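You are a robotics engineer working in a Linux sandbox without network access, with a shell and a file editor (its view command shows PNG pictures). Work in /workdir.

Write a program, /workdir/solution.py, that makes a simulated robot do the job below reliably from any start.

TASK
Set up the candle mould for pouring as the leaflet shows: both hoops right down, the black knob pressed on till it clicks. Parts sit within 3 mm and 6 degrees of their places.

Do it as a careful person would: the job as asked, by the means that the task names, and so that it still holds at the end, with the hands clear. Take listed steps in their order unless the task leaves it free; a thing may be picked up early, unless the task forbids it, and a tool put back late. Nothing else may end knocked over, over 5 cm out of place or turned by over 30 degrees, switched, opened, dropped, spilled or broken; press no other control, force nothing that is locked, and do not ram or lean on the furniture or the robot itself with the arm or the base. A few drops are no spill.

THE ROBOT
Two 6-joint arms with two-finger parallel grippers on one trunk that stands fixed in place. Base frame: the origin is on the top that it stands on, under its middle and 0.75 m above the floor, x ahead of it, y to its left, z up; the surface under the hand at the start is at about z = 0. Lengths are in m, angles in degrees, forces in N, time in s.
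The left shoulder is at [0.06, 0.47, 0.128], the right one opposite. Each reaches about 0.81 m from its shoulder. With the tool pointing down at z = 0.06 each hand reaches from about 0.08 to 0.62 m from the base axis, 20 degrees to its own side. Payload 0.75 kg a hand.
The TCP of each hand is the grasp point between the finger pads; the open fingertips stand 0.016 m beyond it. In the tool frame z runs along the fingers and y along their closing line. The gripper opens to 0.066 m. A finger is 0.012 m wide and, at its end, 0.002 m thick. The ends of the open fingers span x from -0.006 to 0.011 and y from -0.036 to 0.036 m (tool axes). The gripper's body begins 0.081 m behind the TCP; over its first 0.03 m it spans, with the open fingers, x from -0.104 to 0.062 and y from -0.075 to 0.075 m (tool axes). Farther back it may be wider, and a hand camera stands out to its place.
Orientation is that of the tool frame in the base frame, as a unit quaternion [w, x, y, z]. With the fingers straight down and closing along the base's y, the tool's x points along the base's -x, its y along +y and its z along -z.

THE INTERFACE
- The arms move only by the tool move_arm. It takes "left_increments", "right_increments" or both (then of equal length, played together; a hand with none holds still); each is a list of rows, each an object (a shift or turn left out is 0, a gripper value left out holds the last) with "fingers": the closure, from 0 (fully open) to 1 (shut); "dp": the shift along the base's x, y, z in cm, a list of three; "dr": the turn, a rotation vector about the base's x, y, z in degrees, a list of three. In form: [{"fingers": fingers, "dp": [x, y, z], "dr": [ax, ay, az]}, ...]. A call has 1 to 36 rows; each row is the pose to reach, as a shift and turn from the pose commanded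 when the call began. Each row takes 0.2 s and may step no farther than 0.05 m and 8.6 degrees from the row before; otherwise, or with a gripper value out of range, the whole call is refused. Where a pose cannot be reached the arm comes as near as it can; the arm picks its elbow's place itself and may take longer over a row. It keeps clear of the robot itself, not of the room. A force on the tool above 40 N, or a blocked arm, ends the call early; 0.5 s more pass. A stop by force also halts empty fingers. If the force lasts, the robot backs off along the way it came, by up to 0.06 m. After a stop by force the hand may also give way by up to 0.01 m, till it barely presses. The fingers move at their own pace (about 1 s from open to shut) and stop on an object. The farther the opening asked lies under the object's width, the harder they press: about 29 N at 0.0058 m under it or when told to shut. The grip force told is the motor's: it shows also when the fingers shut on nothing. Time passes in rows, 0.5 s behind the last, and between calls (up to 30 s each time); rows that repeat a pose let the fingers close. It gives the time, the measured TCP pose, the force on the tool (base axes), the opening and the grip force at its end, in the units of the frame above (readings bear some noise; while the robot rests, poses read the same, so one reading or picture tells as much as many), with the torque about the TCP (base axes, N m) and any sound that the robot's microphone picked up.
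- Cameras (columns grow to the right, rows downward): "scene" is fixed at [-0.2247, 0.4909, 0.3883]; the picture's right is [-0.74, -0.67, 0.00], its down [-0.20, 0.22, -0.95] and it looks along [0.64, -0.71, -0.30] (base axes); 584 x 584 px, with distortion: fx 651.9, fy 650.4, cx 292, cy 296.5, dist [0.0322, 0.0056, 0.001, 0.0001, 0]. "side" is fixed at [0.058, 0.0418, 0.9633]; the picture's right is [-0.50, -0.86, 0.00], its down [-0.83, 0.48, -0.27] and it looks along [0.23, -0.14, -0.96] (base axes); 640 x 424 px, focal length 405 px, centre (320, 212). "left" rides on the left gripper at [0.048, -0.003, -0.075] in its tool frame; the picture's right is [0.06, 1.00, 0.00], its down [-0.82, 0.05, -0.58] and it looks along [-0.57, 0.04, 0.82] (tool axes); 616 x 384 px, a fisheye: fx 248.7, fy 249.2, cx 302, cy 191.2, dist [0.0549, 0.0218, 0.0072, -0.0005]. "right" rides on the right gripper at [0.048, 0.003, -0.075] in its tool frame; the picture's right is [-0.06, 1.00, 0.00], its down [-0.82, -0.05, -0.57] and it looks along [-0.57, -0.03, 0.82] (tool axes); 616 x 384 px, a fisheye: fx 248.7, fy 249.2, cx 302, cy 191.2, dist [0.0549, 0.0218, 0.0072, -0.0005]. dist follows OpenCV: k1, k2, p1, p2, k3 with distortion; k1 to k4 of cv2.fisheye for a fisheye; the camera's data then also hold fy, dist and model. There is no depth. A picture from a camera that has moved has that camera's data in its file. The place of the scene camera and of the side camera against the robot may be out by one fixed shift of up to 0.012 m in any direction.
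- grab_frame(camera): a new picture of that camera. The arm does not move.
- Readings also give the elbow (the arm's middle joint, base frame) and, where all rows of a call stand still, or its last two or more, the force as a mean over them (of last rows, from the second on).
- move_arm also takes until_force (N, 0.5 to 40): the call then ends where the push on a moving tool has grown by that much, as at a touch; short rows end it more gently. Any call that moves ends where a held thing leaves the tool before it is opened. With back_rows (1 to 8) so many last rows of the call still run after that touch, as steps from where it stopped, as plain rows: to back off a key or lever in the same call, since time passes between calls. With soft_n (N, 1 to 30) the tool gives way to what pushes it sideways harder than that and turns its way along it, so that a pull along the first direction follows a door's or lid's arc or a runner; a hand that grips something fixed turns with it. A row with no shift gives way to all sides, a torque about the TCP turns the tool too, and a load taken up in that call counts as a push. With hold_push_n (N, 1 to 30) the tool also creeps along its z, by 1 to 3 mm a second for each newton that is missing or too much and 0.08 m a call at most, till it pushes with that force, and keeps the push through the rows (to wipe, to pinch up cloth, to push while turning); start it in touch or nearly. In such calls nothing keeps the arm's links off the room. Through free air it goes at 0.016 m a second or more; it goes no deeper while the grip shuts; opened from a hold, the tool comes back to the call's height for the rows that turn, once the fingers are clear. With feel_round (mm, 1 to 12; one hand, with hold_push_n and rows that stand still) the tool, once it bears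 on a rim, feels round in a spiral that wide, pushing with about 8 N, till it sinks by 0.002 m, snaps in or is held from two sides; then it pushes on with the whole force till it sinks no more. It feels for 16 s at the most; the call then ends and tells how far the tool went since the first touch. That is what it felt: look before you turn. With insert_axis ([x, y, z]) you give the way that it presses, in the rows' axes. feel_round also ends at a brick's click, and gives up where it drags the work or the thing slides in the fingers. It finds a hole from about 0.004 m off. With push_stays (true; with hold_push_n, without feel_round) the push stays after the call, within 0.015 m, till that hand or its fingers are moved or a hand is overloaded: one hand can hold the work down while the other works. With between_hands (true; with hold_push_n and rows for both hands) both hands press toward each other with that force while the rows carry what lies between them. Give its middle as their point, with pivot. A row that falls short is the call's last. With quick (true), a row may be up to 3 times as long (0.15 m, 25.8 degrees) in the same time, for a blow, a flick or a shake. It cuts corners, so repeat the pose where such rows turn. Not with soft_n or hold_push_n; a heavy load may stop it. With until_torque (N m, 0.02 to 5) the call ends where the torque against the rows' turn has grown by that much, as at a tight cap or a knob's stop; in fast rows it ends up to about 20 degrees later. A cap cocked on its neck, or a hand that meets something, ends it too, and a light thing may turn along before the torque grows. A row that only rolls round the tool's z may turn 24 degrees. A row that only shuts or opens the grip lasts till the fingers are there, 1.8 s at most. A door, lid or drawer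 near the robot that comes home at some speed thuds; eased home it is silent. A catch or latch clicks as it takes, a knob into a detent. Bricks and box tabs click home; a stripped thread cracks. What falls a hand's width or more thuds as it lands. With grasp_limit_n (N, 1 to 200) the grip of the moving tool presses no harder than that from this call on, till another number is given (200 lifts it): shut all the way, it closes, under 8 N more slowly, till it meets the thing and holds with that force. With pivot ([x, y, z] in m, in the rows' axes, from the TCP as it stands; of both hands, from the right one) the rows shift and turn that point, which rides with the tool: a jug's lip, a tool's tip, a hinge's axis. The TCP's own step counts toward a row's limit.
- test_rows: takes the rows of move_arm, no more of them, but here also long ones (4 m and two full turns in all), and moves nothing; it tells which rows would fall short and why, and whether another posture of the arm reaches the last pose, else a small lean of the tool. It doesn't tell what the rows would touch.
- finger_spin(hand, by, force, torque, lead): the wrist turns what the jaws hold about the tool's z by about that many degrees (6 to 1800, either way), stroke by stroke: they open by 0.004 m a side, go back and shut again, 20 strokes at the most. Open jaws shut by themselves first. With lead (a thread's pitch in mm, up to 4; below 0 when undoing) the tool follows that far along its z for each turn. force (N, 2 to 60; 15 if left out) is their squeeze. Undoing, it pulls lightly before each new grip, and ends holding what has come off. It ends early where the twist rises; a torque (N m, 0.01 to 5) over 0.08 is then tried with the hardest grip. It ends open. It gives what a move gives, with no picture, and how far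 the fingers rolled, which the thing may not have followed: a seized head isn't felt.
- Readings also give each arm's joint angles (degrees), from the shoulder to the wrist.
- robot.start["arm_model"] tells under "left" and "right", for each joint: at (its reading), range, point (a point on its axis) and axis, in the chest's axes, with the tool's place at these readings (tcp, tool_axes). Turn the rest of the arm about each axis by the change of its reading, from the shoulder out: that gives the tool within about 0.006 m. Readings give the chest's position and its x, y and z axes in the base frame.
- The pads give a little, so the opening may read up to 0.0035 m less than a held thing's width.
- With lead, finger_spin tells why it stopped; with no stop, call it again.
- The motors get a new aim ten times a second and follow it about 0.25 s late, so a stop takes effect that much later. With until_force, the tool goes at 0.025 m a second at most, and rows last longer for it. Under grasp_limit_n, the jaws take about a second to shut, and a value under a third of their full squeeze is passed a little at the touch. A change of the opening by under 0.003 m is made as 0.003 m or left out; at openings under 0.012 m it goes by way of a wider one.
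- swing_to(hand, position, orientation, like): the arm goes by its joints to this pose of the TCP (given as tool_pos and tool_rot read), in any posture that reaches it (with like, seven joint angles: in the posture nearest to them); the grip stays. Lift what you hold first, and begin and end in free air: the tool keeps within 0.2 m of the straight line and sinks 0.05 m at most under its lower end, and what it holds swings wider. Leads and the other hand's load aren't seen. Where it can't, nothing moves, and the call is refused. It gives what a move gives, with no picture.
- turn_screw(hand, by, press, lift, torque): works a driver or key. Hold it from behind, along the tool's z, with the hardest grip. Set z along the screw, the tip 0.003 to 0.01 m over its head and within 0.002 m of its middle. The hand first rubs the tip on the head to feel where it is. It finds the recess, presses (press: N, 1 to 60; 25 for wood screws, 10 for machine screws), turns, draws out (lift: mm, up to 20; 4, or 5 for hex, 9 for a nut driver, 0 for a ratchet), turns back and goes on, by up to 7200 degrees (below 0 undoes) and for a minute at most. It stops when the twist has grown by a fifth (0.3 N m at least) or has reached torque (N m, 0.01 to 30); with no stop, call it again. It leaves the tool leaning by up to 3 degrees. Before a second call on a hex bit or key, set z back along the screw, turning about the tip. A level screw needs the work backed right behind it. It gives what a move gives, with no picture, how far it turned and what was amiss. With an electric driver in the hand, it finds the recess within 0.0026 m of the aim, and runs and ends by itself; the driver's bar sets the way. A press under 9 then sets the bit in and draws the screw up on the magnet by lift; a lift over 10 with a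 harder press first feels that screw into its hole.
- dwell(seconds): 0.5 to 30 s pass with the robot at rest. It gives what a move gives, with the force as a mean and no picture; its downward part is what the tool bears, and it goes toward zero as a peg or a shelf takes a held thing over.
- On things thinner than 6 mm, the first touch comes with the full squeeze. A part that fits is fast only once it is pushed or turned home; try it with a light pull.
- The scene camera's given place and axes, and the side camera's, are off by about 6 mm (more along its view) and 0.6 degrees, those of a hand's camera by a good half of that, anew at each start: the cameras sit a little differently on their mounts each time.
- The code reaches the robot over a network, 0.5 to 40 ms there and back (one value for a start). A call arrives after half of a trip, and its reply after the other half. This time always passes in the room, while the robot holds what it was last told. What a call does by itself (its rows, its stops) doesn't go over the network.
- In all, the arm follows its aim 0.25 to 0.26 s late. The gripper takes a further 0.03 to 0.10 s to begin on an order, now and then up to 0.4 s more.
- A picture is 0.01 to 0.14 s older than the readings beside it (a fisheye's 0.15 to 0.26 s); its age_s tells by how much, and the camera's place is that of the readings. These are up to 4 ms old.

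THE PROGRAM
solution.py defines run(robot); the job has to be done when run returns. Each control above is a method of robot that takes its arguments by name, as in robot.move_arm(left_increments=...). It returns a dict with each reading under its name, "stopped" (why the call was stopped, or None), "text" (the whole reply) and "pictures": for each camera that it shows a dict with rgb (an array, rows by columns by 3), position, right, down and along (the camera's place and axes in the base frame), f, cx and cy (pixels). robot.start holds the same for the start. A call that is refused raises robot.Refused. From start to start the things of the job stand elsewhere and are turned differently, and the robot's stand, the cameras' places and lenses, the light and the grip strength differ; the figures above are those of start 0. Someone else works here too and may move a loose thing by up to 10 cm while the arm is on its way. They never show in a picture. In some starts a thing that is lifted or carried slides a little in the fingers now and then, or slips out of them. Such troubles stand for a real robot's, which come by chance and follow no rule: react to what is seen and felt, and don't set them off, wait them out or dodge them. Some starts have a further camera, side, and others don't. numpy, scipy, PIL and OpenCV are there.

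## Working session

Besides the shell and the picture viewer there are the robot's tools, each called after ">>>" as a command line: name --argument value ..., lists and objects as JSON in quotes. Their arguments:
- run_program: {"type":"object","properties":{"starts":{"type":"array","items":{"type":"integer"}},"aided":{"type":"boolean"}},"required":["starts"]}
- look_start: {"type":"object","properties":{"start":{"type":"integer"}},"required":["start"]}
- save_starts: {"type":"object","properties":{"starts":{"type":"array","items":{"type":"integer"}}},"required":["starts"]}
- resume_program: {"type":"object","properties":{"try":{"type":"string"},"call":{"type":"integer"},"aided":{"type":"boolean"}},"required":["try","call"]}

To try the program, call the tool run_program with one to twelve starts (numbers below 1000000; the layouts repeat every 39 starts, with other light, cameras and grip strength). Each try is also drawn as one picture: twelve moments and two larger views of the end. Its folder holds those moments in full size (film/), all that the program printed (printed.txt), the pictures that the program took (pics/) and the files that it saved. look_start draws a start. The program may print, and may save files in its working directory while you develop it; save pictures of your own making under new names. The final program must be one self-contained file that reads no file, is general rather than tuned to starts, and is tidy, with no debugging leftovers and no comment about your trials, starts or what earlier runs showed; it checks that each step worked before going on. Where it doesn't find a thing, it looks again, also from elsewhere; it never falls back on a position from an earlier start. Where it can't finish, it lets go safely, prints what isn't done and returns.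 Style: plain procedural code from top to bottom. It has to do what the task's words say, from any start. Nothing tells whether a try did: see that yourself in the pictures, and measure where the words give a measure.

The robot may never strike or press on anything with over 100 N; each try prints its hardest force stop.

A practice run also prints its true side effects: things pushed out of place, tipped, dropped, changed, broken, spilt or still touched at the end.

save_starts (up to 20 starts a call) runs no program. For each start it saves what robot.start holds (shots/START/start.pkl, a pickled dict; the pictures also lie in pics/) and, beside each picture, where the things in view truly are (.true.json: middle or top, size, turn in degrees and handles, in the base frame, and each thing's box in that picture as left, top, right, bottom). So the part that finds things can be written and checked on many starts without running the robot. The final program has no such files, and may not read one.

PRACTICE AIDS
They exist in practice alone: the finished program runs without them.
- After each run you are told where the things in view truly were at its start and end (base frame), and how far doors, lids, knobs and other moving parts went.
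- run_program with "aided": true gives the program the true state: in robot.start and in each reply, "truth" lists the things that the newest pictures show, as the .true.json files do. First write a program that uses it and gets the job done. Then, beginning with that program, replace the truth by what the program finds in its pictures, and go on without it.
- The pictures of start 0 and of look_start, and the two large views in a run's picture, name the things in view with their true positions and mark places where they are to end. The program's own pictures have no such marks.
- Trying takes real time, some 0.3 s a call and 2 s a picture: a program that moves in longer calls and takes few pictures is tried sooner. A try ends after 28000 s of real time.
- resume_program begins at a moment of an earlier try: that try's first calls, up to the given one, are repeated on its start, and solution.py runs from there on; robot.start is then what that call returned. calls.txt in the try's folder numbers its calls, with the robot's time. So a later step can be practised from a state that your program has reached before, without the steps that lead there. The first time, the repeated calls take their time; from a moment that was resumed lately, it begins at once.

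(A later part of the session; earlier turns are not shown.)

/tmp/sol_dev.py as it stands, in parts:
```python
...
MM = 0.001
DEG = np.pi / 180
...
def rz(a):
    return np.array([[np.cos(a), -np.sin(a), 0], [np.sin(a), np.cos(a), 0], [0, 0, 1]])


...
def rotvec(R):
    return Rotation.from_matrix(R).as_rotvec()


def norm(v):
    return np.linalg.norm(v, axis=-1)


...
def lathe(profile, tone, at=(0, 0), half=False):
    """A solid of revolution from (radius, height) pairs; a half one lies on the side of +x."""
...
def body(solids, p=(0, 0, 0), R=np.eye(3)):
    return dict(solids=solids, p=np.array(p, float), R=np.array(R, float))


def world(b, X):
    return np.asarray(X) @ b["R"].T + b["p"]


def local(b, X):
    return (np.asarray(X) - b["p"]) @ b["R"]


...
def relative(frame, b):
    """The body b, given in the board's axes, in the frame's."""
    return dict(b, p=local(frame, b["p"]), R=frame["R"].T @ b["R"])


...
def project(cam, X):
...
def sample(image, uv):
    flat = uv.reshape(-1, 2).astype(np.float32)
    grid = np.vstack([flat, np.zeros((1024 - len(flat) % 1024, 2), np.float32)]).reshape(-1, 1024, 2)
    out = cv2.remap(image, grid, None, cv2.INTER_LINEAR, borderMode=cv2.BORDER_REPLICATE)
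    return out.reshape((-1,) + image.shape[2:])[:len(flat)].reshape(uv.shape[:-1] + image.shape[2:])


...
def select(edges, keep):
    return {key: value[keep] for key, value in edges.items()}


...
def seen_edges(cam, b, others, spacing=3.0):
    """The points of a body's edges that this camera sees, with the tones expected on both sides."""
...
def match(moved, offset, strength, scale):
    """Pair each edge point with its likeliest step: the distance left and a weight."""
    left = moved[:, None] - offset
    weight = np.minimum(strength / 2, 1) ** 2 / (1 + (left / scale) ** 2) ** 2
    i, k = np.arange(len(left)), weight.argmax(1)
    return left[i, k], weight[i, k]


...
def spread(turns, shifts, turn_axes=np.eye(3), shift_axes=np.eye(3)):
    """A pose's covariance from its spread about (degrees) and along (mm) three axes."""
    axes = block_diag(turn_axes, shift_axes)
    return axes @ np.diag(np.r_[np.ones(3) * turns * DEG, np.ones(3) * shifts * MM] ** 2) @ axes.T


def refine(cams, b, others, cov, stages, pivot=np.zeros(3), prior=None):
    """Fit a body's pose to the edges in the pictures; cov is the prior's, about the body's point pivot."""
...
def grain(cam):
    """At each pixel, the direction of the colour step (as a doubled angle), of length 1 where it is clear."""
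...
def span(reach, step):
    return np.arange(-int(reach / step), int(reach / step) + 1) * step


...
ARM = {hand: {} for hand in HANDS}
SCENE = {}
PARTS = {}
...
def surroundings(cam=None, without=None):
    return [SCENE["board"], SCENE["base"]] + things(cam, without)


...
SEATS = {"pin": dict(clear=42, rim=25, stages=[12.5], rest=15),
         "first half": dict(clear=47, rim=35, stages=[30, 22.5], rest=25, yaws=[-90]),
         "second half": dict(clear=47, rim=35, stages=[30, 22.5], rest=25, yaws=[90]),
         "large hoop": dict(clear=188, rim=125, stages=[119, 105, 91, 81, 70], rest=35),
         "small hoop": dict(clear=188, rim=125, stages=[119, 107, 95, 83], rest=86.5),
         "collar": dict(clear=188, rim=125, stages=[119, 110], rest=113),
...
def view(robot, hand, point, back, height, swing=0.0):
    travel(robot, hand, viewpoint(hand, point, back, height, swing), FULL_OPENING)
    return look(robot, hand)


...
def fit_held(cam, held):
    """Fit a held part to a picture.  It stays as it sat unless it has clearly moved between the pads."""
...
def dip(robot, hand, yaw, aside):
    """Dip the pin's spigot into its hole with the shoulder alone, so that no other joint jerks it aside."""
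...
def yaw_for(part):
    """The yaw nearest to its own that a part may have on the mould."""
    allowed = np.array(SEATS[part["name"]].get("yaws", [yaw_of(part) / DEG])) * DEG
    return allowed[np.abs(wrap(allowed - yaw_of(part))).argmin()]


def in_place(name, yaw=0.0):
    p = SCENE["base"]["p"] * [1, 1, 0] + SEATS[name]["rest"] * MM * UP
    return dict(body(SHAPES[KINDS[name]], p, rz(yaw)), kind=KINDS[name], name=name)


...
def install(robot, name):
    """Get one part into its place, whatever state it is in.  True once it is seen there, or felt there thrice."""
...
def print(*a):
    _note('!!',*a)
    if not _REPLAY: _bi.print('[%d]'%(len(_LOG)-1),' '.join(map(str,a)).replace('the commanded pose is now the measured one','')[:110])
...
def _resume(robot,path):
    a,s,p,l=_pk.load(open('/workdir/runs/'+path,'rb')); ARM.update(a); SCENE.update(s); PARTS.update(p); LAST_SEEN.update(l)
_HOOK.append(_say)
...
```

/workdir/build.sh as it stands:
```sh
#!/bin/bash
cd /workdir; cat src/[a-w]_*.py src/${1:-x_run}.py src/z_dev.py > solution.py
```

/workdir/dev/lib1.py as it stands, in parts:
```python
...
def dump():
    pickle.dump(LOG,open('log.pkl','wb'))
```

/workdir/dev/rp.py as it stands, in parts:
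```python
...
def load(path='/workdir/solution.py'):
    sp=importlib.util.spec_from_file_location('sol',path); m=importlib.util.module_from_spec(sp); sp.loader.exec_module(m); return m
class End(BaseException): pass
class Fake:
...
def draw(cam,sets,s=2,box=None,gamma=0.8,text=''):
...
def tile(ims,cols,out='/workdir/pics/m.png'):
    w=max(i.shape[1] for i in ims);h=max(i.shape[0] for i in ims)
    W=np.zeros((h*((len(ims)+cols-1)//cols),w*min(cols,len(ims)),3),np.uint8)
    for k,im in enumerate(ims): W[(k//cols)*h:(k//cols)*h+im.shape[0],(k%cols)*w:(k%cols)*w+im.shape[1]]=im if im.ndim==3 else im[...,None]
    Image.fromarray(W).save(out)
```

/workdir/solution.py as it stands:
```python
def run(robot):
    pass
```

```bash
cd /workdir; ./build.sh; cp solution.py /tmp/sol_dev.py; cat > dev/t44.py <<'E'
from rp import *
import re
m=load('/tmp/sol_dev.py')
def cams_of(run,name):
    lines=open(f'/workdir/runs/{run}/notes.txt').read().split('\n'); R=Fake(run); call=None
    for i,l in enumerate(lines):
        g=re.match(r'== (.*) \(call (\d+),',l); nxt=[x for x in lines[i+1:i+4] if not x.startswith(('  register','  base'))]
        if g and g[1]==name and nxt and nxt[0].startswith('  judge'): call=int(g[2])
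    m._resume(R,f'{run}/mark_{call}.pkl'); R.i=call; m._HOOK[:]=[]
    place=m.in_place(name,m.yaw_for(m.PARTS[name])); h=0.16 if m.SEATS[name]['rest']<100 else 0.21
    return [m.view(R,'right',place['p'],0.09,h,s*m.DEG) for s in (-35,35)],place
if __name__=='__main__':
  ims=[]
  for run in sys.argv[1:]:
    cams,place=cams_of(run,'second half')
    for cam in cams:
        u,v=m.project(cam,np.array([0,0,0.115])).astype(int)
        e=m.seen_edges(cam,place,m.surroundings(None,'second half'))
        ims.append(draw(cam,[],3,(max(0,u-75),max(0,v-85),u+75,v+75),gamma=1,text=run))
  tile(ims,4)
E
cd dev; python3 t44.py 034_start218 034_start212 034_start216 034_start219
```

```text
(no output)
```

View /workdir/pics/m.png

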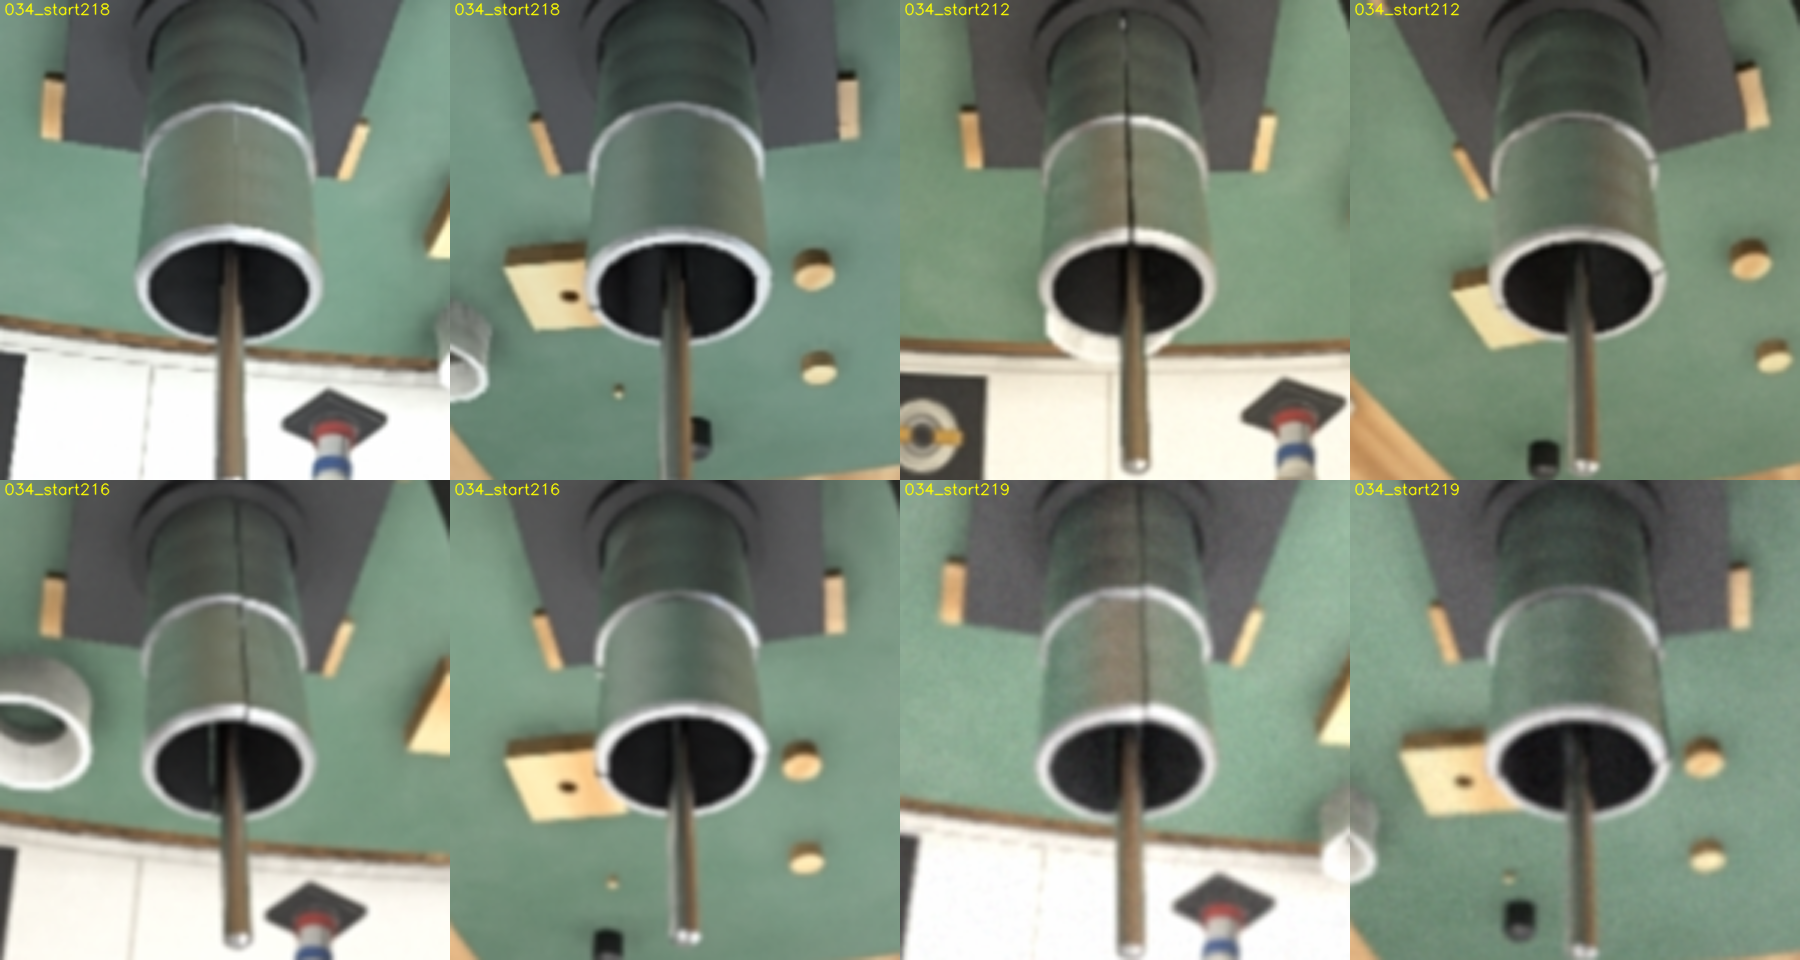

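```bash
cd /workdir/dev; cat > t45.py <<'E'
from t44 import *
import glob
out={}
for d in sys.argv[2:]:
  for run in sorted(glob.glob(f'/workdir/runs/{d}_*')):
    run=os.path.basename(run)
    try: cams,place=cams_of(run,'second half')
    except BaseException as e: print(run,'skip',repr(e)[:40]); continue
    t=open(f'/workdir/runs/{run}/notes.txt').read()
    seg=t[t.index('== second half'):t.rindex('second half')]
    feet=re.findall(r'foot (?:30|22.5) \((.*?)\)',seg)
    out[run]=dict(cams=[{k:v for k,v in c.items() if k not in('grain','free','looks')} for c in cams],place=place,feet=feet,parts=dict(m.PARTS),scene=dict(m.SCENE))
pickle.dump(out,open(sys.argv[1],'wb')); print(len(out))
E
(timeout 560 python3 t45.py /tmp/s1.pkl 019 020 022 > /tmp/a.txt 2>&1 & timeout 560 python3 t45.py /tmp/s2.pkl 025 033 034 > /tmp/b.txt 2>&1; wait); tail -5 /tmp/a.txt /tmp/b.txt 2>/dev/null || (tail -n 5 /tmp/a.txt; tail -n 5 /tmp/b.txt)
```

```text
36
26
```

```bash
cd /workdir/dev; cat > t46.py <<'E'
from rp import *
m=load('/tmp/sol_dev.py'); MM,DEG=m.MM,m.DEG
D={**pickle.load(open('/tmp/s1.pkl','rb')),**pickle.load(open('/tmp/s2.pkl','rb'))}
ims=[]; rows=[]
for run,d in D.items():
    cam=d['cams'][0]; m.SCENE.update(d['scene']); m.PARTS.clear()
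    tube=m.body([m.lathe([(18,0),(23,0),(23,60),(21,62),(21,100),(18,100)],'steel')],d['place']['p'])
    tube=m.refine(d['cams'],tube,[m.SCENE['board'],m.SCENE['base'],d['parts']['pin']],m.spread([1,1,0.01],[1,1,0.5]),m.FINE)
    a=m.span(20,0.25)*DEG; z=np.r_[np.arange(20,58,1.),np.arange(65,97,1.)]; r=np.where(z<60,23,21)
    X=np.stack([-r[:,None]*np.cos(a),-r[:,None]*np.sin(a),z[:,None]+0*a],-1)*MM
    I=np.log(m.sample(cam['img'].mean(2),m.project(cam,m.world(tube,X)))+5)
    prof=I.mean(0); dip=np.r_[np.zeros(10),np.abs((prof[:-20]+prof[20:])/2-prof[10:-10]),np.zeros(10)]
    k=dip.argmax(); second=dip[np.abs(a-a[k])>4*DEG].max()
    rows.append((run,a[k]/DEG,dip[k],second,d['feet'][-2:],len(d['feet'])))
    im=np.clip((I-I.mean(1,keepdims=True))*400+128,0,255).astype(np.uint8)[::-1].copy(); im=cv2.cvtColor(im,cv2.COLOR_GRAY2RGB); im[:6,80]=(0,255,0); im[-6:,k]=(255,0,0); cv2.putText(im,run[9:],(2,12),0,.4,(255,255,0)); ims.append(np.pad(im,((2,2),(2,2),(0,0))))
tile(ims,8)
v=np.array([r[1] for r in rows]); print(np.sort(v)); print(np.sort([r[2] for r in rows])*100)
for r in rows:
    if abs(r[1])>2.2 or float(r[4][0].split()[2])>32 or r[2]<2*r[3]: print(r[0],'%.1f %.3f %.3f'%r[1:4],r[4],r[5])
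E
python3 t46.py
```

```text
[-2.25 -1.5  -1.25 -0.75 -0.75 -0.75 -0.75 -0.5  -0.5  -0.5  -0.5  -0.5  -0.25 -0.25 -0.25 -0.25 -0.25 -0.25 -0.25 -0.25 -0.25 -0.25  0.    0.    0.    0.    0.    0.    0.    0.    0.    0.25  0.25
  0.25  0.25  0.25  0.25  0.25  0.25  0.25  0.25  0.25  0.25  0.25  0.25  0.25  0.5   0.5   0.5   0.5   0.5   0.5   0.5   0.5   0.5   0.5   0.75  0.75  0.75  1.5   3.25  4.25]
[ 0.33  0.65  0.94  1.78  3.59  6.03  6.42  7.33  8.5   8.69  9.08  9.45  9.89 10.7  10.8  11.45 11.62 11.93 11.98 12.3  12.46 12.59 12.61 12.87 13.06 13.7  13.9  14.26 14.33 14.35 14.98 15.18 15.23
 16.01 16.07 16.73 17.03 17.26 17.34 18.23 18.42 18.55 18.57 19.   19.86 20.13 20.13 20.61 20.85 20.98 21.19 21.22 22.33 22.52 22.56 25.12 26.57 30.6  31.3  32.19 33.74 40.07]
019_start44 0.5 0.116 0.065 ['-0.9 1.0 29.5', '-0.1 2.5 24.8'] 2
019_start47 -0.8 0.009 0.007 ['0.1 1.2 30.3', '0.5 2.2 24.9'] 2
019_start50 0.0 0.091 0.046 ['-0.2 -0.5 30.0', '0.3 0.5 24.5'] 2
020_start40 0.5 0.036 0.019 ['0.5 1.1 30.7', '0.9 1.7 24.8'] 2
020_start56 3.2 0.006 0.005 ['-0.7 0.1 29.4', '1.1 1.8 24.3'] 2
020_start58 -2.2 0.129 0.063 ['-0.5 -0.2 29.9', '0.5 1.2 24.3'] 2
020_start63 0.5 0.087 0.047 ['-0.8 -1.2 29.1', '-0.5 -1.0 24.8'] 2
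020_start66 -1.2 0.186 0.097 ['-0.0 -0.1 29.8', '-0.4 1.2 24.8'] 2
022_start107 0.0 0.161 0.082 ['0.4 -1.2 30.1', '0.3 0.2 24.5'] 2
022_start108 0.0 0.152 0.080 ['-0.0 -0.9 28.1', '-0.1 0.3 24.7'] 2
022_start89 0.5 0.266 0.135 ['-1.0 -1.4 28.6', '-0.6 -1.0 25.2'] 2
025_start141 -0.2 0.125 0.065 ['0.4 0.3 29.0', '0.4 -0.4 25.3'] 2
025_start149 0.8 0.018 0.014 ['-0.7 -0.3 29.9', '-1.0 -0.1 24.6'] 2
025_start152 0.5 0.182 0.094 ['-0.8 -0.9 28.8', '-0.9 -0.6 24.6'] 2
025_start154 0.5 0.152 0.067 ['0.8 0.8 32.2', '0.3 0.7 24.6'] 2
033_start208 0.8 0.060 0.034 ['-0.1 1.5 27.5', '-0.7 0.0 24.8'] 2
033_start209 -1.5 0.173 0.098 ['-0.7 -0.9 30.4', '-0.3 1.6 24.5'] 2
033_start210 0.2 0.139 0.070 ['0.0 -0.1 29.5', '1.2 0.8 24.7'] 2
034_start218 4.2 0.003 0.003 ['0.5 1.0 33.3', '0.2 2.4 26.4'] 2
```

View /workdir/pics/m.png

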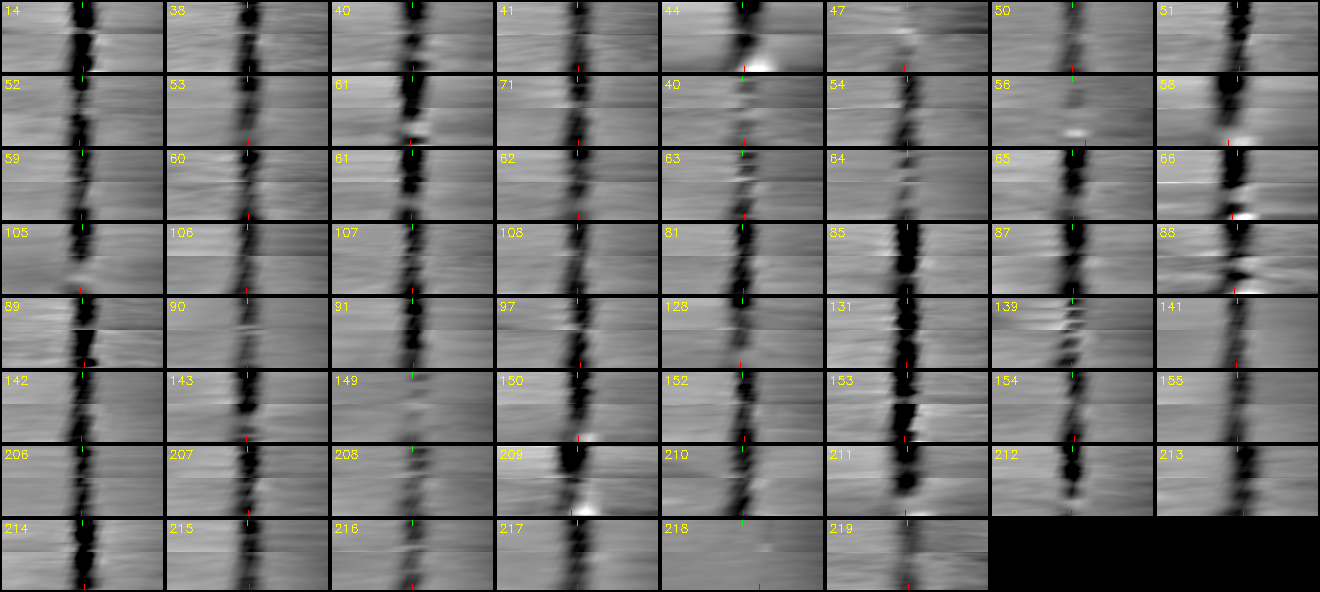

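```bash
cd /workdir; sed -n 112,126p runs/034_start218/calls.txt | tr '\n' ';'; python3 - <<'E'
import pickle
L=pickle.load(open('runs/034_start218/log.pkl','rb'))
for i in range(116,125):
    n,k,r=L[i]
    if n=='move_arm': rows=k['right_increments']; print(i,len(rows),[round(x,2) for x in rows[-1]['dp']],rows[-1].get('fingers'),r['right_tool_pos'],r['right_joint angles'][-1])
E
cat > solution.py <<'E'
def run(robot):
    pass
E
```

```text
112 264.9 s move_arm;113 272.7 s move_arm;114 274.5 s move_arm;115 274.5 s grab_frame;116 277.5 s move_arm;117 277.5 s grab_frame;118 279.7 s move_arm;119 281.2 s move_arm;120 282.5 s move_arm;121 284.4 s move_arm;122 286.5 s move_arm;123 287.8 s move_arm;124 291.0 s move_arm;125 297.7 s move_arm;126 297.7 s grab_frame;116 11 [0.04, -4.67, -0.46] None [0.3679, -0.1057, 0.1404] 138.7
118 7 [0.02, -0.7, -0.62] None [0.3668, -0.1123, 0.134] 137.5
119 5 [0.02, -0.01, 0.01] None [0.3677, -0.1118, 0.1363] 137.4
120 4 [0.01, -0.01, -0.01] None [0.3683, -0.1125, 0.1361] 137.1
121 7 [0.01, 0.02, -0.75] None [0.3684, -0.1126, 0.1309] 137.1
122 8 [0.01, 0.02, -0.75] None [0.3679, -0.1114, 0.1239] 137.1
123 4 [-0.02, 0.11, 0.39] 0.1515151515151515 [0.3675, -0.1119, 0.124] 137.1
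124 13 [-0.19, -0.16, 8.01] None [0.3674, -0.1116, 0.2047] 136.9
```

>>> resume_program --try "034_start218" --call 120

```text
start 218: the program ran to its end; ended at 283 s after 0 calls; force stops 0; side effects: mould shell is still touched; mould shell is still touched; picture: runs/036_start218/film.png
truly, at the start (base frame, m): wick pin middle [0.471, -0.171, 0.087], turned -125.0 degrees; mould half middle [0.294, -0.006, 0.059], turned -122.0 degrees; mould half middle [0.25, 0.165, 0.059], turned -12.0 degrees; large hoop middle [0.289, -0.256, 0.017], turned -173.0 degrees; small hoop middle [0.315, -0.335, 0.017], turned -90.0 degrees; pouring collar middle [0.514, 0.047, 0.023], turned -93.0 degrees; centring bar middle [0.394, -0.41, 0.016], turned -48.0 degrees; wick knob middle [0.4, 0.167, 0.02], turned 47.0 degrees; tea towel middle [0.421, 0.5, 0.003], its own corners [[0.536, 0.667, 0.001], [0.531, 0.665, 0.003], [0.532, 0.659, 0.004], [0.532, 0.654, 0.006]], 26% lying open; mould base middle [0.365, -0.115, 0.022], turned -90.0 degrees; mould kit board middle [0.385, -0.115, 0.011], turned -90.0 degrees; mould leaflet middle [0.67, -0.115, 0.133], turned -90.0 degrees
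truly, at the end (base frame, m): wick pin middle [0.365, -0.114, 0.093], turned -63.0 degrees; mould half middle [0.364, -0.102, 0.088], turned 97.0 degrees; mould half middle [0.365, -0.126, 0.075], turned -86.0 degrees; large hoop middle [0.289, -0.256, 0.017], turned -173.0 degrees; small hoop middle [0.315, -0.335, 0.017], turned -90.0 degrees; pouring collar middle [0.514, 0.047, 0.023], turned -93.0 degrees; centring bar middle [0.394, -0.41, 0.016], turned -48.0 degrees; wick knob middle [0.4, 0.167, 0.02], turned 47.0 degrees; mould base middle [0.365, -0.115, 0.022], turned -90.0 degrees; mould kit board middle [0.385, -0.115, 0.011], turned -90.0 degrees; tea towel middle [0.421, 0.5, 0.003], its own corners [[0.536, 0.667, 0.001], [0.531, 0.665, 0.003], [0.532, 0.659, 0.004], [0.532, 0.654, 0.006]], 26% lying open; mould leaflet middle [0.67, -0.115, 0.133], turned -90.0 degrees
```

```bash
cd /workdir/dev; cat > t47.py <<'E'
from rp import *
import re
m=load('/tmp/sol_dev.py')
run,call=sys.argv[1],int(sys.argv[2]); R=Fake(run); m._resume(R,f'{run}/mark_{call}.pkl'); R.i=call; ims=[]
def hk(tag,*a):
    if tag in('held','fit'):
        cam,p=a[0],a[1]; e=m.seen_edges(cam,p,m.surroundings(cam,p['name']))
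        ims.append(draw(cam,[(e['uv'],(255,0,255))],2.6,(210,30,400,250),gamma=0.8,text=f'{tag} {p["fit"]:.2f}'))
        if len(ims)==4: raise End()
m._HOOK.append(hk)
try: m.install(R,sys.argv[3])
except End: pass
tile(ims,4)
E
python3 t47.py 034_start218 106 "second half"
```

```text
== second half (call -1, pic 0)
  take second half 0.52 right tilt 0 open 56 pinch (8.0 0.0 90.0) (-65.2 119.6 9.0)
  fit pic0 second half 0.49/127 (-64.7 119.5 8.4) moved (0.5 -0.1 -0.6) (0.1 -0.2 0.3)
  fit pic0 second half 0.57/202 (-64.8 119.2 9.2) moved (-0.0 -0.3 0.7) (-0.1 -0.0 -0.3)
  settle 0 (-0.4 -0.2 0.1)
  shut 40.5
== second half (call -1, pic 0)
  held pic0 second half 0.63/202 at (0.2 55.0 47.7) change (-0.2 -0.1 -0.0) (0.1 -0.0 -0.1)
  held pic0 second half 0.54/168 at (-0.2 7.7 42.8) change (-0.4 -0.1 0.3) (0.0 0.2 0.9)
```

View /workdir/pics/m.png

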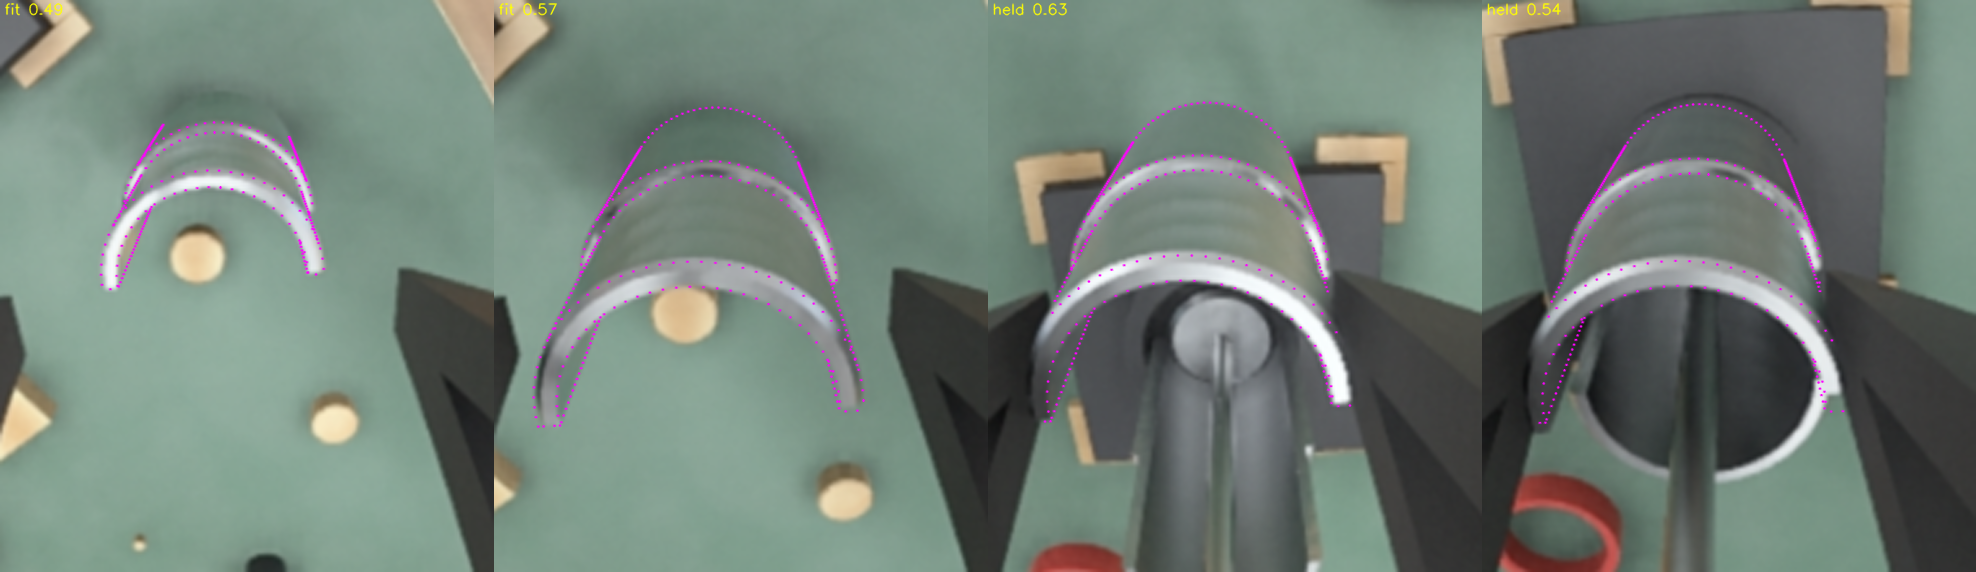

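```bash
cd /workdir/dev; cat > t48.py <<'E'
from rp import *
import re,glob
m=load('/tmp/sol_dev.py'); out=[]
for d in sys.argv[2:]:
  for run in sorted(glob.glob(f'/workdir/runs/{d}_*')):
    run=os.path.basename(run); lines=open(f'/workdir/runs/{run}/notes.txt').read().split('\n'); R=Fake(run)
    for i,l in enumerate(lines):
        g=re.match(r'== (\w+ half) \(call (\d+),',l)
        if not g: continue
        seg=[]
        for x in lines[i+1:]:
            if x.startswith('=='): break
            seg.append(x)
        if not any(x.startswith('  foot 30') for x in seg): continue
        m._resume(R,f'{run}/mark_{g[2]}.pkl'); R.i=int(g[2]); got=[]
        def hk(tag,*a):
            if tag=='held':
                got.append(dict(run=run,k=len(got),cam={k:(v.astype(np.float16) if k=='img' else v) for k,v in a[0].items() if k not in('grain','free','looks','green')},part=a[1]))
                if len(got)==2: raise End()
        m._HOOK[:]=[hk]
        try: m.install(R,g[1])
        except End: pass
        out+=got
pickle.dump(out,open(sys.argv[1],'wb')); print(len(out))
E
(timeout 560 python3 t48.py /tmp/h1.pkl 019 020 022 > /tmp/a.txt 2>&1 & timeout 560 python3 t48.py /tmp/h2.pkl 025 033 034 > /tmp/b.txt 2>&1; wait); tail -n 3 /tmp/a.txt; tail -n 3 /tmp/b.txt
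cat > t49.py <<'E'
from rp import *
m=load('/tmp/sol_dev.py'); MM,DEG=m.MM,m.DEG
D=pickle.load(open('/tmp/h1.pkl','rb'))+pickle.load(open('/tmp/h2.pkl','rb')); rows=[]; ims=[]
for d in D:
    cam=dict(d['cam'],img=d['cam']['img'].astype(np.float32)); part=d['part']
    spins=m.span(16,0.5); prof=[]
    for end in (-90,90):
        a=(end+spins)*DEG
        X=np.stack([np.c_[r*np.cos(a),r*np.sin(a),100+0*a] for r in (18.7,19.3,19.9)])*MM
        I=m.sample(cam['img'],m.project(cam,m.world(part,X))).mean(0); prof.append(I)
    steps=np.array([m.norm(I[4:]-I[:-4])/(3+0.04*I.mean()) for I in prof]); s=spins[2:-2]
    each=s[steps.argmax(1)]; both=np.sqrt(steps).prod(0); k=both.argmax()
    rows.append((d['run'],part['name'],d['k'],s[k],each,steps[:,k],both[k],both[np.abs(s)<=1].max()))
v=np.array([r[3] for r in rows]); print(len(v),dict(zip(*np.unique(v,return_counts=True))))
for r in rows:
    if abs(r[3])>2: print(r[0],r[1],r[2],r[3],r[4],r[5],'%.1f %.1f'%r[6:])
e=np.array([r[4] for r in rows]); print(np.median(e,0), np.percentile([r[6] for r in rows],[0,5,25,50]))
E
python3 t49.py
```

```text
!! second half: the right hand finds no clear way
replay ends at 95 dwell
102
!! second half: the right hand finds no clear way
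replay ends at 98 dwell
66
168 {np.float64(-15.0): np.int64(6), np.float64(-14.5): np.int64(2), np.float64(-14.0): np.int64(2), np.float64(-12.5): np.int64(4), np.float64(-12.0): np.int64(2), np.float64(-11.0): np.int64(2), np.float64(-10.0): np.int64(1), np.float64(-8.0): np.int64(1), np.float64(-6.0): np.int64(1), np.float64(-3.5): np.int64(1), np.float64(-1.5): np.int64(4), np.float64(-1.0): np.int64(1), np.float64(-0.5): np.int64(19), np.float64(0.0): np.int64(52), np.float64(0.5): np.int64(30), np.float64(1.0): np.int64(7), np.float64(1.5): np.int64(4), np.float64(2.0): np.int64(2), np.float64(2.5): np.int64(1), np.float64(3.5): np.int64(1), np.float64(5.5): np.int64(2), np.float64(6.5): np.int64(1), np.float64(7.5): np.int64(1), np.float64(9.0): np.int64(1), np.float64(9.5): np.int64(2), np.float64(10.0): np.int64(2), np.float64(10.5): np.int64(5), np.float64(11.0): np.int64(2), np.float64(11.5): np.int64(3), np.float64(12.0): np.int64(1), np.float64(13.0): np.int64(2), np.float64(14.0): np.int64(2), np.float64(15.0): np.int64(1)}
019_start14 second half 0 10.5 [-12.    6.5] [0.67 2.7 ] 1.3 1.0
019_start38 second half 0 -15.0 [-6. -1.] [7.01 2.93] 4.5 3.3
019_start38 second half 1 13.0 [-6.  12.5] [2.21 4.11] 3.0 0.8
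019_start40 second half 0 -14.5 [-14.   13.5] [13.59  2.86] 6.2 1.6
019_start44 first half 0 5.5 [0.  4.5] [1.62 5.  ] 2.8 1.9
019_start44 second half 1 11.5 [-10.5  15. ] [4.85 3.91] 4.4 1.4
019_start47 second half 0 -12.5 [-12.5   9. ] [15.36  0.94] 3.8 2.9
019_start47 second half 1 -15.0 [-15.  15.] [9.08 1.57] 3.8 2.7
019_start51 second half 1 9.0 [-8.5 14. ] [5.25 8.19] 6.6 3.7
019_start71 second half 0 11.0 [11. 15.] [3.94 0.96] 1.9 1.3
020_start56 second half 1 10.0 [-11.  10.] [2.28 4.82] 3.3 2.8
020_start58 second half 0 -15.0 [-11.  13.] [9.11 1.56] 3.8 1.1
020_start58 second half 1 14.0 [-13.5  14. ] [3.35 7.15] 4.9 1.3
020_start60 second half 1 7.5 [-8.5 13. ] [3.4  4.84] 4.1 1.2
020_start62 second half 0 -15.0 [-8.5 11. ] [3.6  2.18] 2.8 2.4
020_start62 second half 1 10.5 [-10.5  11.5] [ 3.53 10.81] 6.2 1.5
022_start106 second half 0 -11.0 [-10.5  -0.5] [10.26  1.34] 3.7 3.2
022_start106 second half 1 10.5 [-10.5  -1. ] [2.57 1.57] 2.0 1.1
022_start107 second half 0 -14.0 [-13.   9.] [11.41  2.43] 5.3 2.7
022_start107 second half 1 10.0 [-15.  10.] [4.92 8.16] 6.3 3.0
022_start108 first half 0 -3.5 [-3.5 -9.5] [14.01  1.63] 4.8 2.0
022_start108 first half 1 -6.0 [-5.  -6.5] [ 7.15 15.  ] 10.4 1.8
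022_start85 first half 1 -15.0 [-14.5  14. ] [9.13 1.87] 4.1 2.8
022_start87 second half 0 -12.5 [-12.5  10.5] [14.34  0.86] 3.5 3.1
022_start87 second half 1 11.5 [-10.5  11.5] [4.5  6.57] 5.4 1.4
022_start89 second half 0 -12.5 [-12.5  10.5] [20.61  1.21] 5.0 2.4
022_start89 second half 1 10.5 [-10.5  10.5] [2.86 8.37] 4.9 0.9
022_start90 second half 0 -14.0 [-13.5  10.5] [17.58  2.  ] 5.9 4.5
022_start90 second half 1 14.0 [-10.  11.] [3.12 7.98] 5.0 3.7
025_start128 second half 1 11.0 [-6.5  7. ] [3.26 4.36] 3.8 1.7
025_start131 second half 0 -12.0 [-12.   9.] [17.79  1.91] 5.8 0.8
025_start131 second half 1 9.5 [-8.5  9.5] [2.58 5.98] 3.9 2.2
025_start143 second half 0 -11.0 [-11.   11.5] [8.31 1.17] 3.1 1.8
025_start143 second half 1 12.0 [-10.5  12. ] [4.4  7.57] 5.8 2.6
025_start154 second half 1 11.5 [-12.5  11.5] [2.7  7.69] 4.6 3.1
025_start155 second half 0 -12.0 [-12.  -1.] [21.18  1.87] 6.3 2.2
025_start155 second half 1 9.5 [-9.  14.5] [3.7 8.6] 5.6 2.1
033_start206 second half 0 -10.0 [-10.  15.] [19.16  2.15] 6.4 3.7
033_start206 second half 1 -14.5 [-10.5  -0.5] [7.41 3.24] 4.9 3.4
033_start207 second half 1 10.5 [-10.   10.5] [ 3.   12.76] 6.2 3.9
033_start210 first half 0 2.5 [10.   1.5] [1.54 8.63] 3.6 2.6
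033_start211 second half 0 -12.5 [-13.  10.] [12.57  1.02] 3.6 1.3
033_start211 second half 1 13.0 [-13.5  12.5] [3.9  6.64] 5.1 1.1
034_start212 first half 0 6.5 [5.5 8.5] [8.71 3.02] 5.1 0.4
034_start212 first half 1 5.5 [5.5 5.5] [ 2.07 11.23] 4.8 0.4
034_start214 first half 0 -15.0 [-14.5  -7.5] [9.27 0.85] 2.8 0.5
034_start214 first half 1 -8.0 [-7.5  4.5] [3.9  0.61] 1.5 0.7
034_start214 second half 0 3.5 [ 3. 10.] [7.2  0.81] 2.4 0.5
034_start214 second half 1 15.0 [-7. 15.] [0.95 7.69] 2.7 0.5
[0. 0.] [1.35 2.69 3.8  5.76]
```

```bash
cd /workdir; sed -i 's/ARM.update(a); SCENE.update(s); PARTS.update(p); LAST_SEEN.update(l)/PARTS.clear(); LAST_SEEN.clear(); ARM.update(a); SCENE.update(s); PARTS.update(p); LAST_SEEN.update(l)/' src/z_dev.py; ./build.sh; cp solution.py /tmp/sol_dev.py; cd dev; (timeout 560 python3 t48.py /tmp/h1.pkl 019 020 022 > /tmp/a.txt 2>&1 & timeout 560 python3 t48.py /tmp/h2.pkl 025 033 034 > /tmp/b.txt 2>&1; wait); tail -n 2 /tmp/a.txt; tail -n 2 /tmp/b.txt
cat > t50.py <<'E'
from rp import *
m=load('/tmp/sol_dev.py'); MM,DEG=m.MM,m.DEG
D=pickle.load(open('/tmp/h2.pkl','rb')); ims=[]
for d in D:
    if d['part']['name'][0]=='f' and d['run'][9:] not in('start212','start214'): continue
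    cam=dict(d['cam'],img=d['cam']['img'].astype(np.float32)); part=d['part']; strips=[]
    for end in (-1,1):
        a=end*(90+m.span(20,0.4))*DEG
        X=np.stack([np.c_[r*np.cos(a),r*np.sin(a),100+0*a] for r in np.arange(16,23.1,0.2)])*MM
        I=(255*(m.sample(cam['img'],m.project(cam,m.world(part,X)))/255)**0.7).astype(np.uint8); I[:4,50]=(255,0,255); I[-4:,50]=(255,0,255); strips.append(I)
    im=np.pad(np.vstack(strips),((12,2),(2,2),(0,0))); cv2.putText(im,d['run'][9:]+part['name'][0]+str(d['k']),(2,10),0,.36,(255,255,0)); ims.append(im)
tile(ims,12)
E
python3 t50.py
```

```text
144
104
```

View /workdir/pics/m.png

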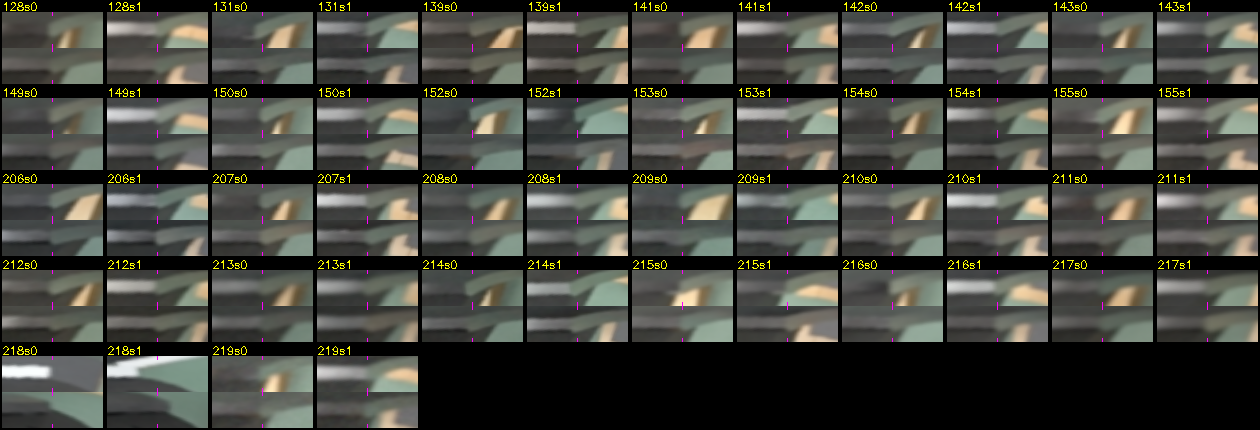

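```bash
cd /workdir/dev; cat > t51.py <<'E'
from rp import *
m=load('/tmp/sol_dev.py'); MM,DEG=m.MM,m.DEG
D=pickle.load(open('/tmp/h1.pkl','rb'))+pickle.load(open('/tmp/h2.pkl','rb')); rows=[]
for d in D:
    cam=dict(d['cam'],img=d['cam']['img'].astype(np.float32)); part=d['part']
    bare=dict(cam,fingers=[]) if os.environ.get('BARE') else cam
    e=m.seen_edges(bare,part,[],1.0); e=m.select(e,np.abs(e['X'][:,0])<1e-9)
    spins=m.span(12,0.5); nx,ny=e['across'].T
    g=lambda s:(m.sample(m.grain(cam),m.project(cam,m.world(part,e['X']@m.rz(s*DEG).T)))*np.c_[nx*nx-ny*ny,2*nx*ny]).sum(1)
    G=np.array([g(s) for s in spins]); top=e['X'][:,2]>0.0999; left=e['X'][:,1]>0
    opened=m.local(part,cam['p'])[0]<0
    S=G.sum(1); T=np.minimum(*[G[:,top&(left==b)].mean(1) if (top&(left==b)).any() else 0*S for b in (0,1)])
    c=np.abs(spins)<=1
    rows.append((d['run'],part['name'][0]+str(d['k']),opened,len(nx),top.sum(),spins[S.argmax()],S.max(),S[c].max(),spins[T.argmax()],T.max(),T[c].max()))
for o in (True,False):
    R=[r for r in rows if r[2]==o]; print('open' if o else 'round',len(R),'n',np.percentile([r[3] for r in R],[0,50,100]),'top',np.percentile([r[4] for r in R],[0,50,100]),'T0',np.percentile([r[10] for r in R],[0,5,25,50]))
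    for r in R:
        if abs(r[5])>2 or abs(r[8])>2: print('  ',r[0],r[1],'all %.1f %.1f/%.1f   tips %.1f %.2f/%.2f'%r[5:])
E
BARE=1 python3 t51.py
```

```text
open 124 n [752. 802. 878.] top [10. 12. 14.] T0 [-0.53 -0.4  -0.25 -0.1 ]
   019_start14 s0 all 0.0 572.3/572.3   tips -7.0 0.10/-0.03
   019_start14 s1 all 0.0 504.7/504.7   tips 9.5 -0.17/-0.20
   019_start50 s0 all 0.5 601.4/601.4   tips 8.5 -0.03/-0.11
   019_start51 s0 all 0.0 612.2/612.2   tips 9.0 0.17/0.15
   019_start52 s0 all 0.5 590.0/590.0   tips 5.5 -0.06/-0.14
   019_start61 s0 all 0.5 602.9/602.9   tips 11.0 -0.06/-0.31
   020_start40 s0 all 0.0 581.5/581.5   tips -7.0 -0.11/-0.45
   020_start40 s1 all 0.5 404.6/404.6   tips -4.0 -0.09/-0.53
   020_start59 s0 all 0.5 597.5/597.5   tips -12.0 -0.20/-0.40
   020_start59 s1 all 0.5 456.8/456.8   tips -12.0 -0.31/-0.35
   020_start61 s0 all 0.0 629.5/629.5   tips 9.0 0.01/-0.11
   020_start63 s1 all -1.0 373.6/373.6   tips -12.0 -0.16/-0.17
   022_start108 s0 all 0.5 592.2/592.2   tips -10.0 0.12/-0.17
   022_start108 s1 all 0.0 456.1/456.1   tips 8.5 -0.07/-0.35
   022_start85 f1 all 0.0 301.3/301.3   tips 10.0 0.14/-0.05
   022_start89 s0 all 0.5 614.5/614.5   tips 12.0 -0.07/-0.18
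   022_start89 s1 all 0.0 464.7/464.7   tips 7.0 -0.20/-0.29
   022_start97 s0 all 0.0 596.4/596.4   tips -11.0 -0.15/-0.39
   025_start131 s0 all 0.5 605.2/605.2   tips 8.0 0.08/-0.26
   025_start143 s0 all 0.0 618.3/618.3   tips 9.5 -0.12/-0.19
   025_start155 s0 all 0.5 660.6/660.6   tips 9.0 0.36/-0.07
   033_start209 s0 all 0.0 609.3/609.3   tips -3.5 -0.10/-0.19
   033_start211 s0 all 0.5 585.8/585.8   tips 10.0 0.03/-0.33
   033_start211 s1 all 0.5 345.7/345.7   tips 6.0 -0.35/-0.41
   034_start213 s1 all 0.0 328.1/328.1   tips -12.0 -0.35/-0.44
   034_start214 s0 all 0.5 651.6/651.6   tips 5.0 -0.08/-0.18
   034_start215 s0 all 0.5 618.5/618.5   tips 6.0 0.09/0.06
   034_start219 s1 all -0.5 407.9/407.9   tips -2.5 -0.02/-0.16
round 124 n [ 69.  88. 125.] top [10. 12. 14.] T0 [-0.74 -0.55 -0.14  0.02]
   019_start14 f1 all -7.0 27.5/25.3   tips 0.0 0.05/0.05
   019_start41 f0 all -3.5 38.5/36.1   tips 0.0 0.01/0.01
   019_start47 f1 all -5.0 30.4/30.0   tips 0.5 0.13/0.13
   019_start53 f1 all -8.5 31.7/28.5   tips -0.5 -0.04/-0.04
   020_start56 f1 all -8.5 33.5/27.1   tips 0.0 -0.05/-0.05
   020_start58 f0 all 2.0 39.8/39.6   tips 2.5 0.19/0.00
   020_start64 f1 all -1.0 36.6/36.6   tips 12.0 0.12/0.11
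   020_start66 f0 all -9.5 47.0/37.4   tips 0.5 -0.17/-0.17
   022_start105 f1 all -12.0 28.0/27.9   tips -0.5 0.12/0.12
   022_start105 s0 all 2.0 53.6/53.0   tips -2.5 0.03/-0.30
   022_start108 f0 all -6.5 48.4/26.1   tips -7.5 0.22/-0.57
   022_start108 f1 all -7.0 40.8/21.1   tips -6.0 0.17/-0.67
   022_start87 f0 all -2.5 42.6/40.5   tips -2.0 0.02/-0.01
   022_start88 f0 all 1.0 40.6/40.6   tips 10.0 -0.68/-0.74
   022_start88 s0 all -0.5 43.2/43.2   tips -2.5 -0.25/-0.29
   022_start88 s1 all 2.0 42.6/42.2   tips -4.0 0.17/-0.15
   022_start89 f1 all -12.0 30.8/28.8   tips 0.0 -0.39/-0.39
   025_start141 f1 all -1.0 35.4/35.4   tips 8.5 0.01/-0.02
   025_start143 f0 all -1.5 51.0/50.3   tips -2.5 -0.06/-0.17
   033_start208 f1 all -1.5 28.6/28.5   tips -4.0 -0.47/-0.50
   034_start212 f0 all -1.5 39.9/39.6   tips 7.0 -0.16/-0.51
   034_start212 f1 all 4.0 41.4/35.3   tips 5.0 -0.13/-0.44
   034_start213 f0 all 2.5 48.4/47.6   tips 1.0 -0.28/-0.28
   034_start213 f1 all 0.0 30.8/30.8   tips 2.5 -0.41/-0.64
   034_start214 f0 all -12.0 27.0/19.1   tips 12.0 -0.34/-0.56
   034_start214 f1 all -10.0 23.6/20.4   tips 9.0 -0.31/-0.55
   034_start216 f1 all -2.5 29.0/27.7   tips -0.5 0.13/0.13
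   034_start218 s1 all 6.0 67.8/33.2   tips 8.0 -0.07/-0.31
```

```bash
cd /workdir/dev; cat > t52.py <<'E'
from rp import *
m=load('/tmp/sol_dev.py'); MM,DEG=m.MM,m.DEG
D=pickle.load(open('/tmp/h2.pkl','rb')); R=Fake('034_start212'); m._resume(R,'034_start212/'+sorted(f for f in os.listdir('/workdir/runs/034_start212') if f.startswith('mark'))[0]); m._HOOK[:]=[]
m.PARTS.clear(); m.PARTS['pin']=m.in_place('pin'); m.PARTS['first half']=m.in_place('first half',-90*DEG)
for h in m.ARM: m.ARM[h]['holds']=None
res={0:[],4:[],7:[],12:[]}
for d in D[::1]:
    cam=dict(d['cam'],img=d['cam']['img'].astype(np.float32)); part=d['part']
    if m.local(part,cam['p'])[0]>0 or len(res[0])>=24: continue
    for s in res:
        s2=s*(-1)**(len(res[s])//2)
        f=m.fit_held(cam,m.relative(cam['tool'],dict(part,R=part['R']@m.rz(s2*DEG))))
        res[s].append(m.rotvec(f['R']@part['R'].T)[2]/DEG)
for s,v in res.items(): print(s,np.round(v,1))
E
python3 t52.py
```

```text
0 [ 0.1  0.   0.   0.  -0.   0.   0.   0.2 -0.   0.1  0.3  0.1 -0.  -0.  -0.  -0.1  0.  -0.   0.   0.   0.  -0.   0.1 -0. ]
4 [ 0.4  0.4 -0.4 -0.3  0.3  0.4 -0.3 -0.6  0.2  1.3  0.1 -0.8  0.2  0.5 -0.3 -0.6  0.1  0.2 -0.1 -1.7  0.2  0.8 -0.1 -0.2]
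7 [ 0.5  0.6 -0.6 -0.6  0.5  0.7 -0.4 -1.2  0.4  2.8 -0.2 -0.7  0.4  2.1 -0.5 -4.4  0.2  5.5 -0.2 -2.8  0.3  1.1 -0.2 -3.9]
12 [ 14.    9.  -10.1 -11.3   5.9  13.  -13.2 -10.5  12.5  10.5  -9.1 -12.1  14.1   8.9  -8.8 -11.5  10.8   8.1  -8.8 -11.4  10.8   8.4  -8.6 -10.8]
```

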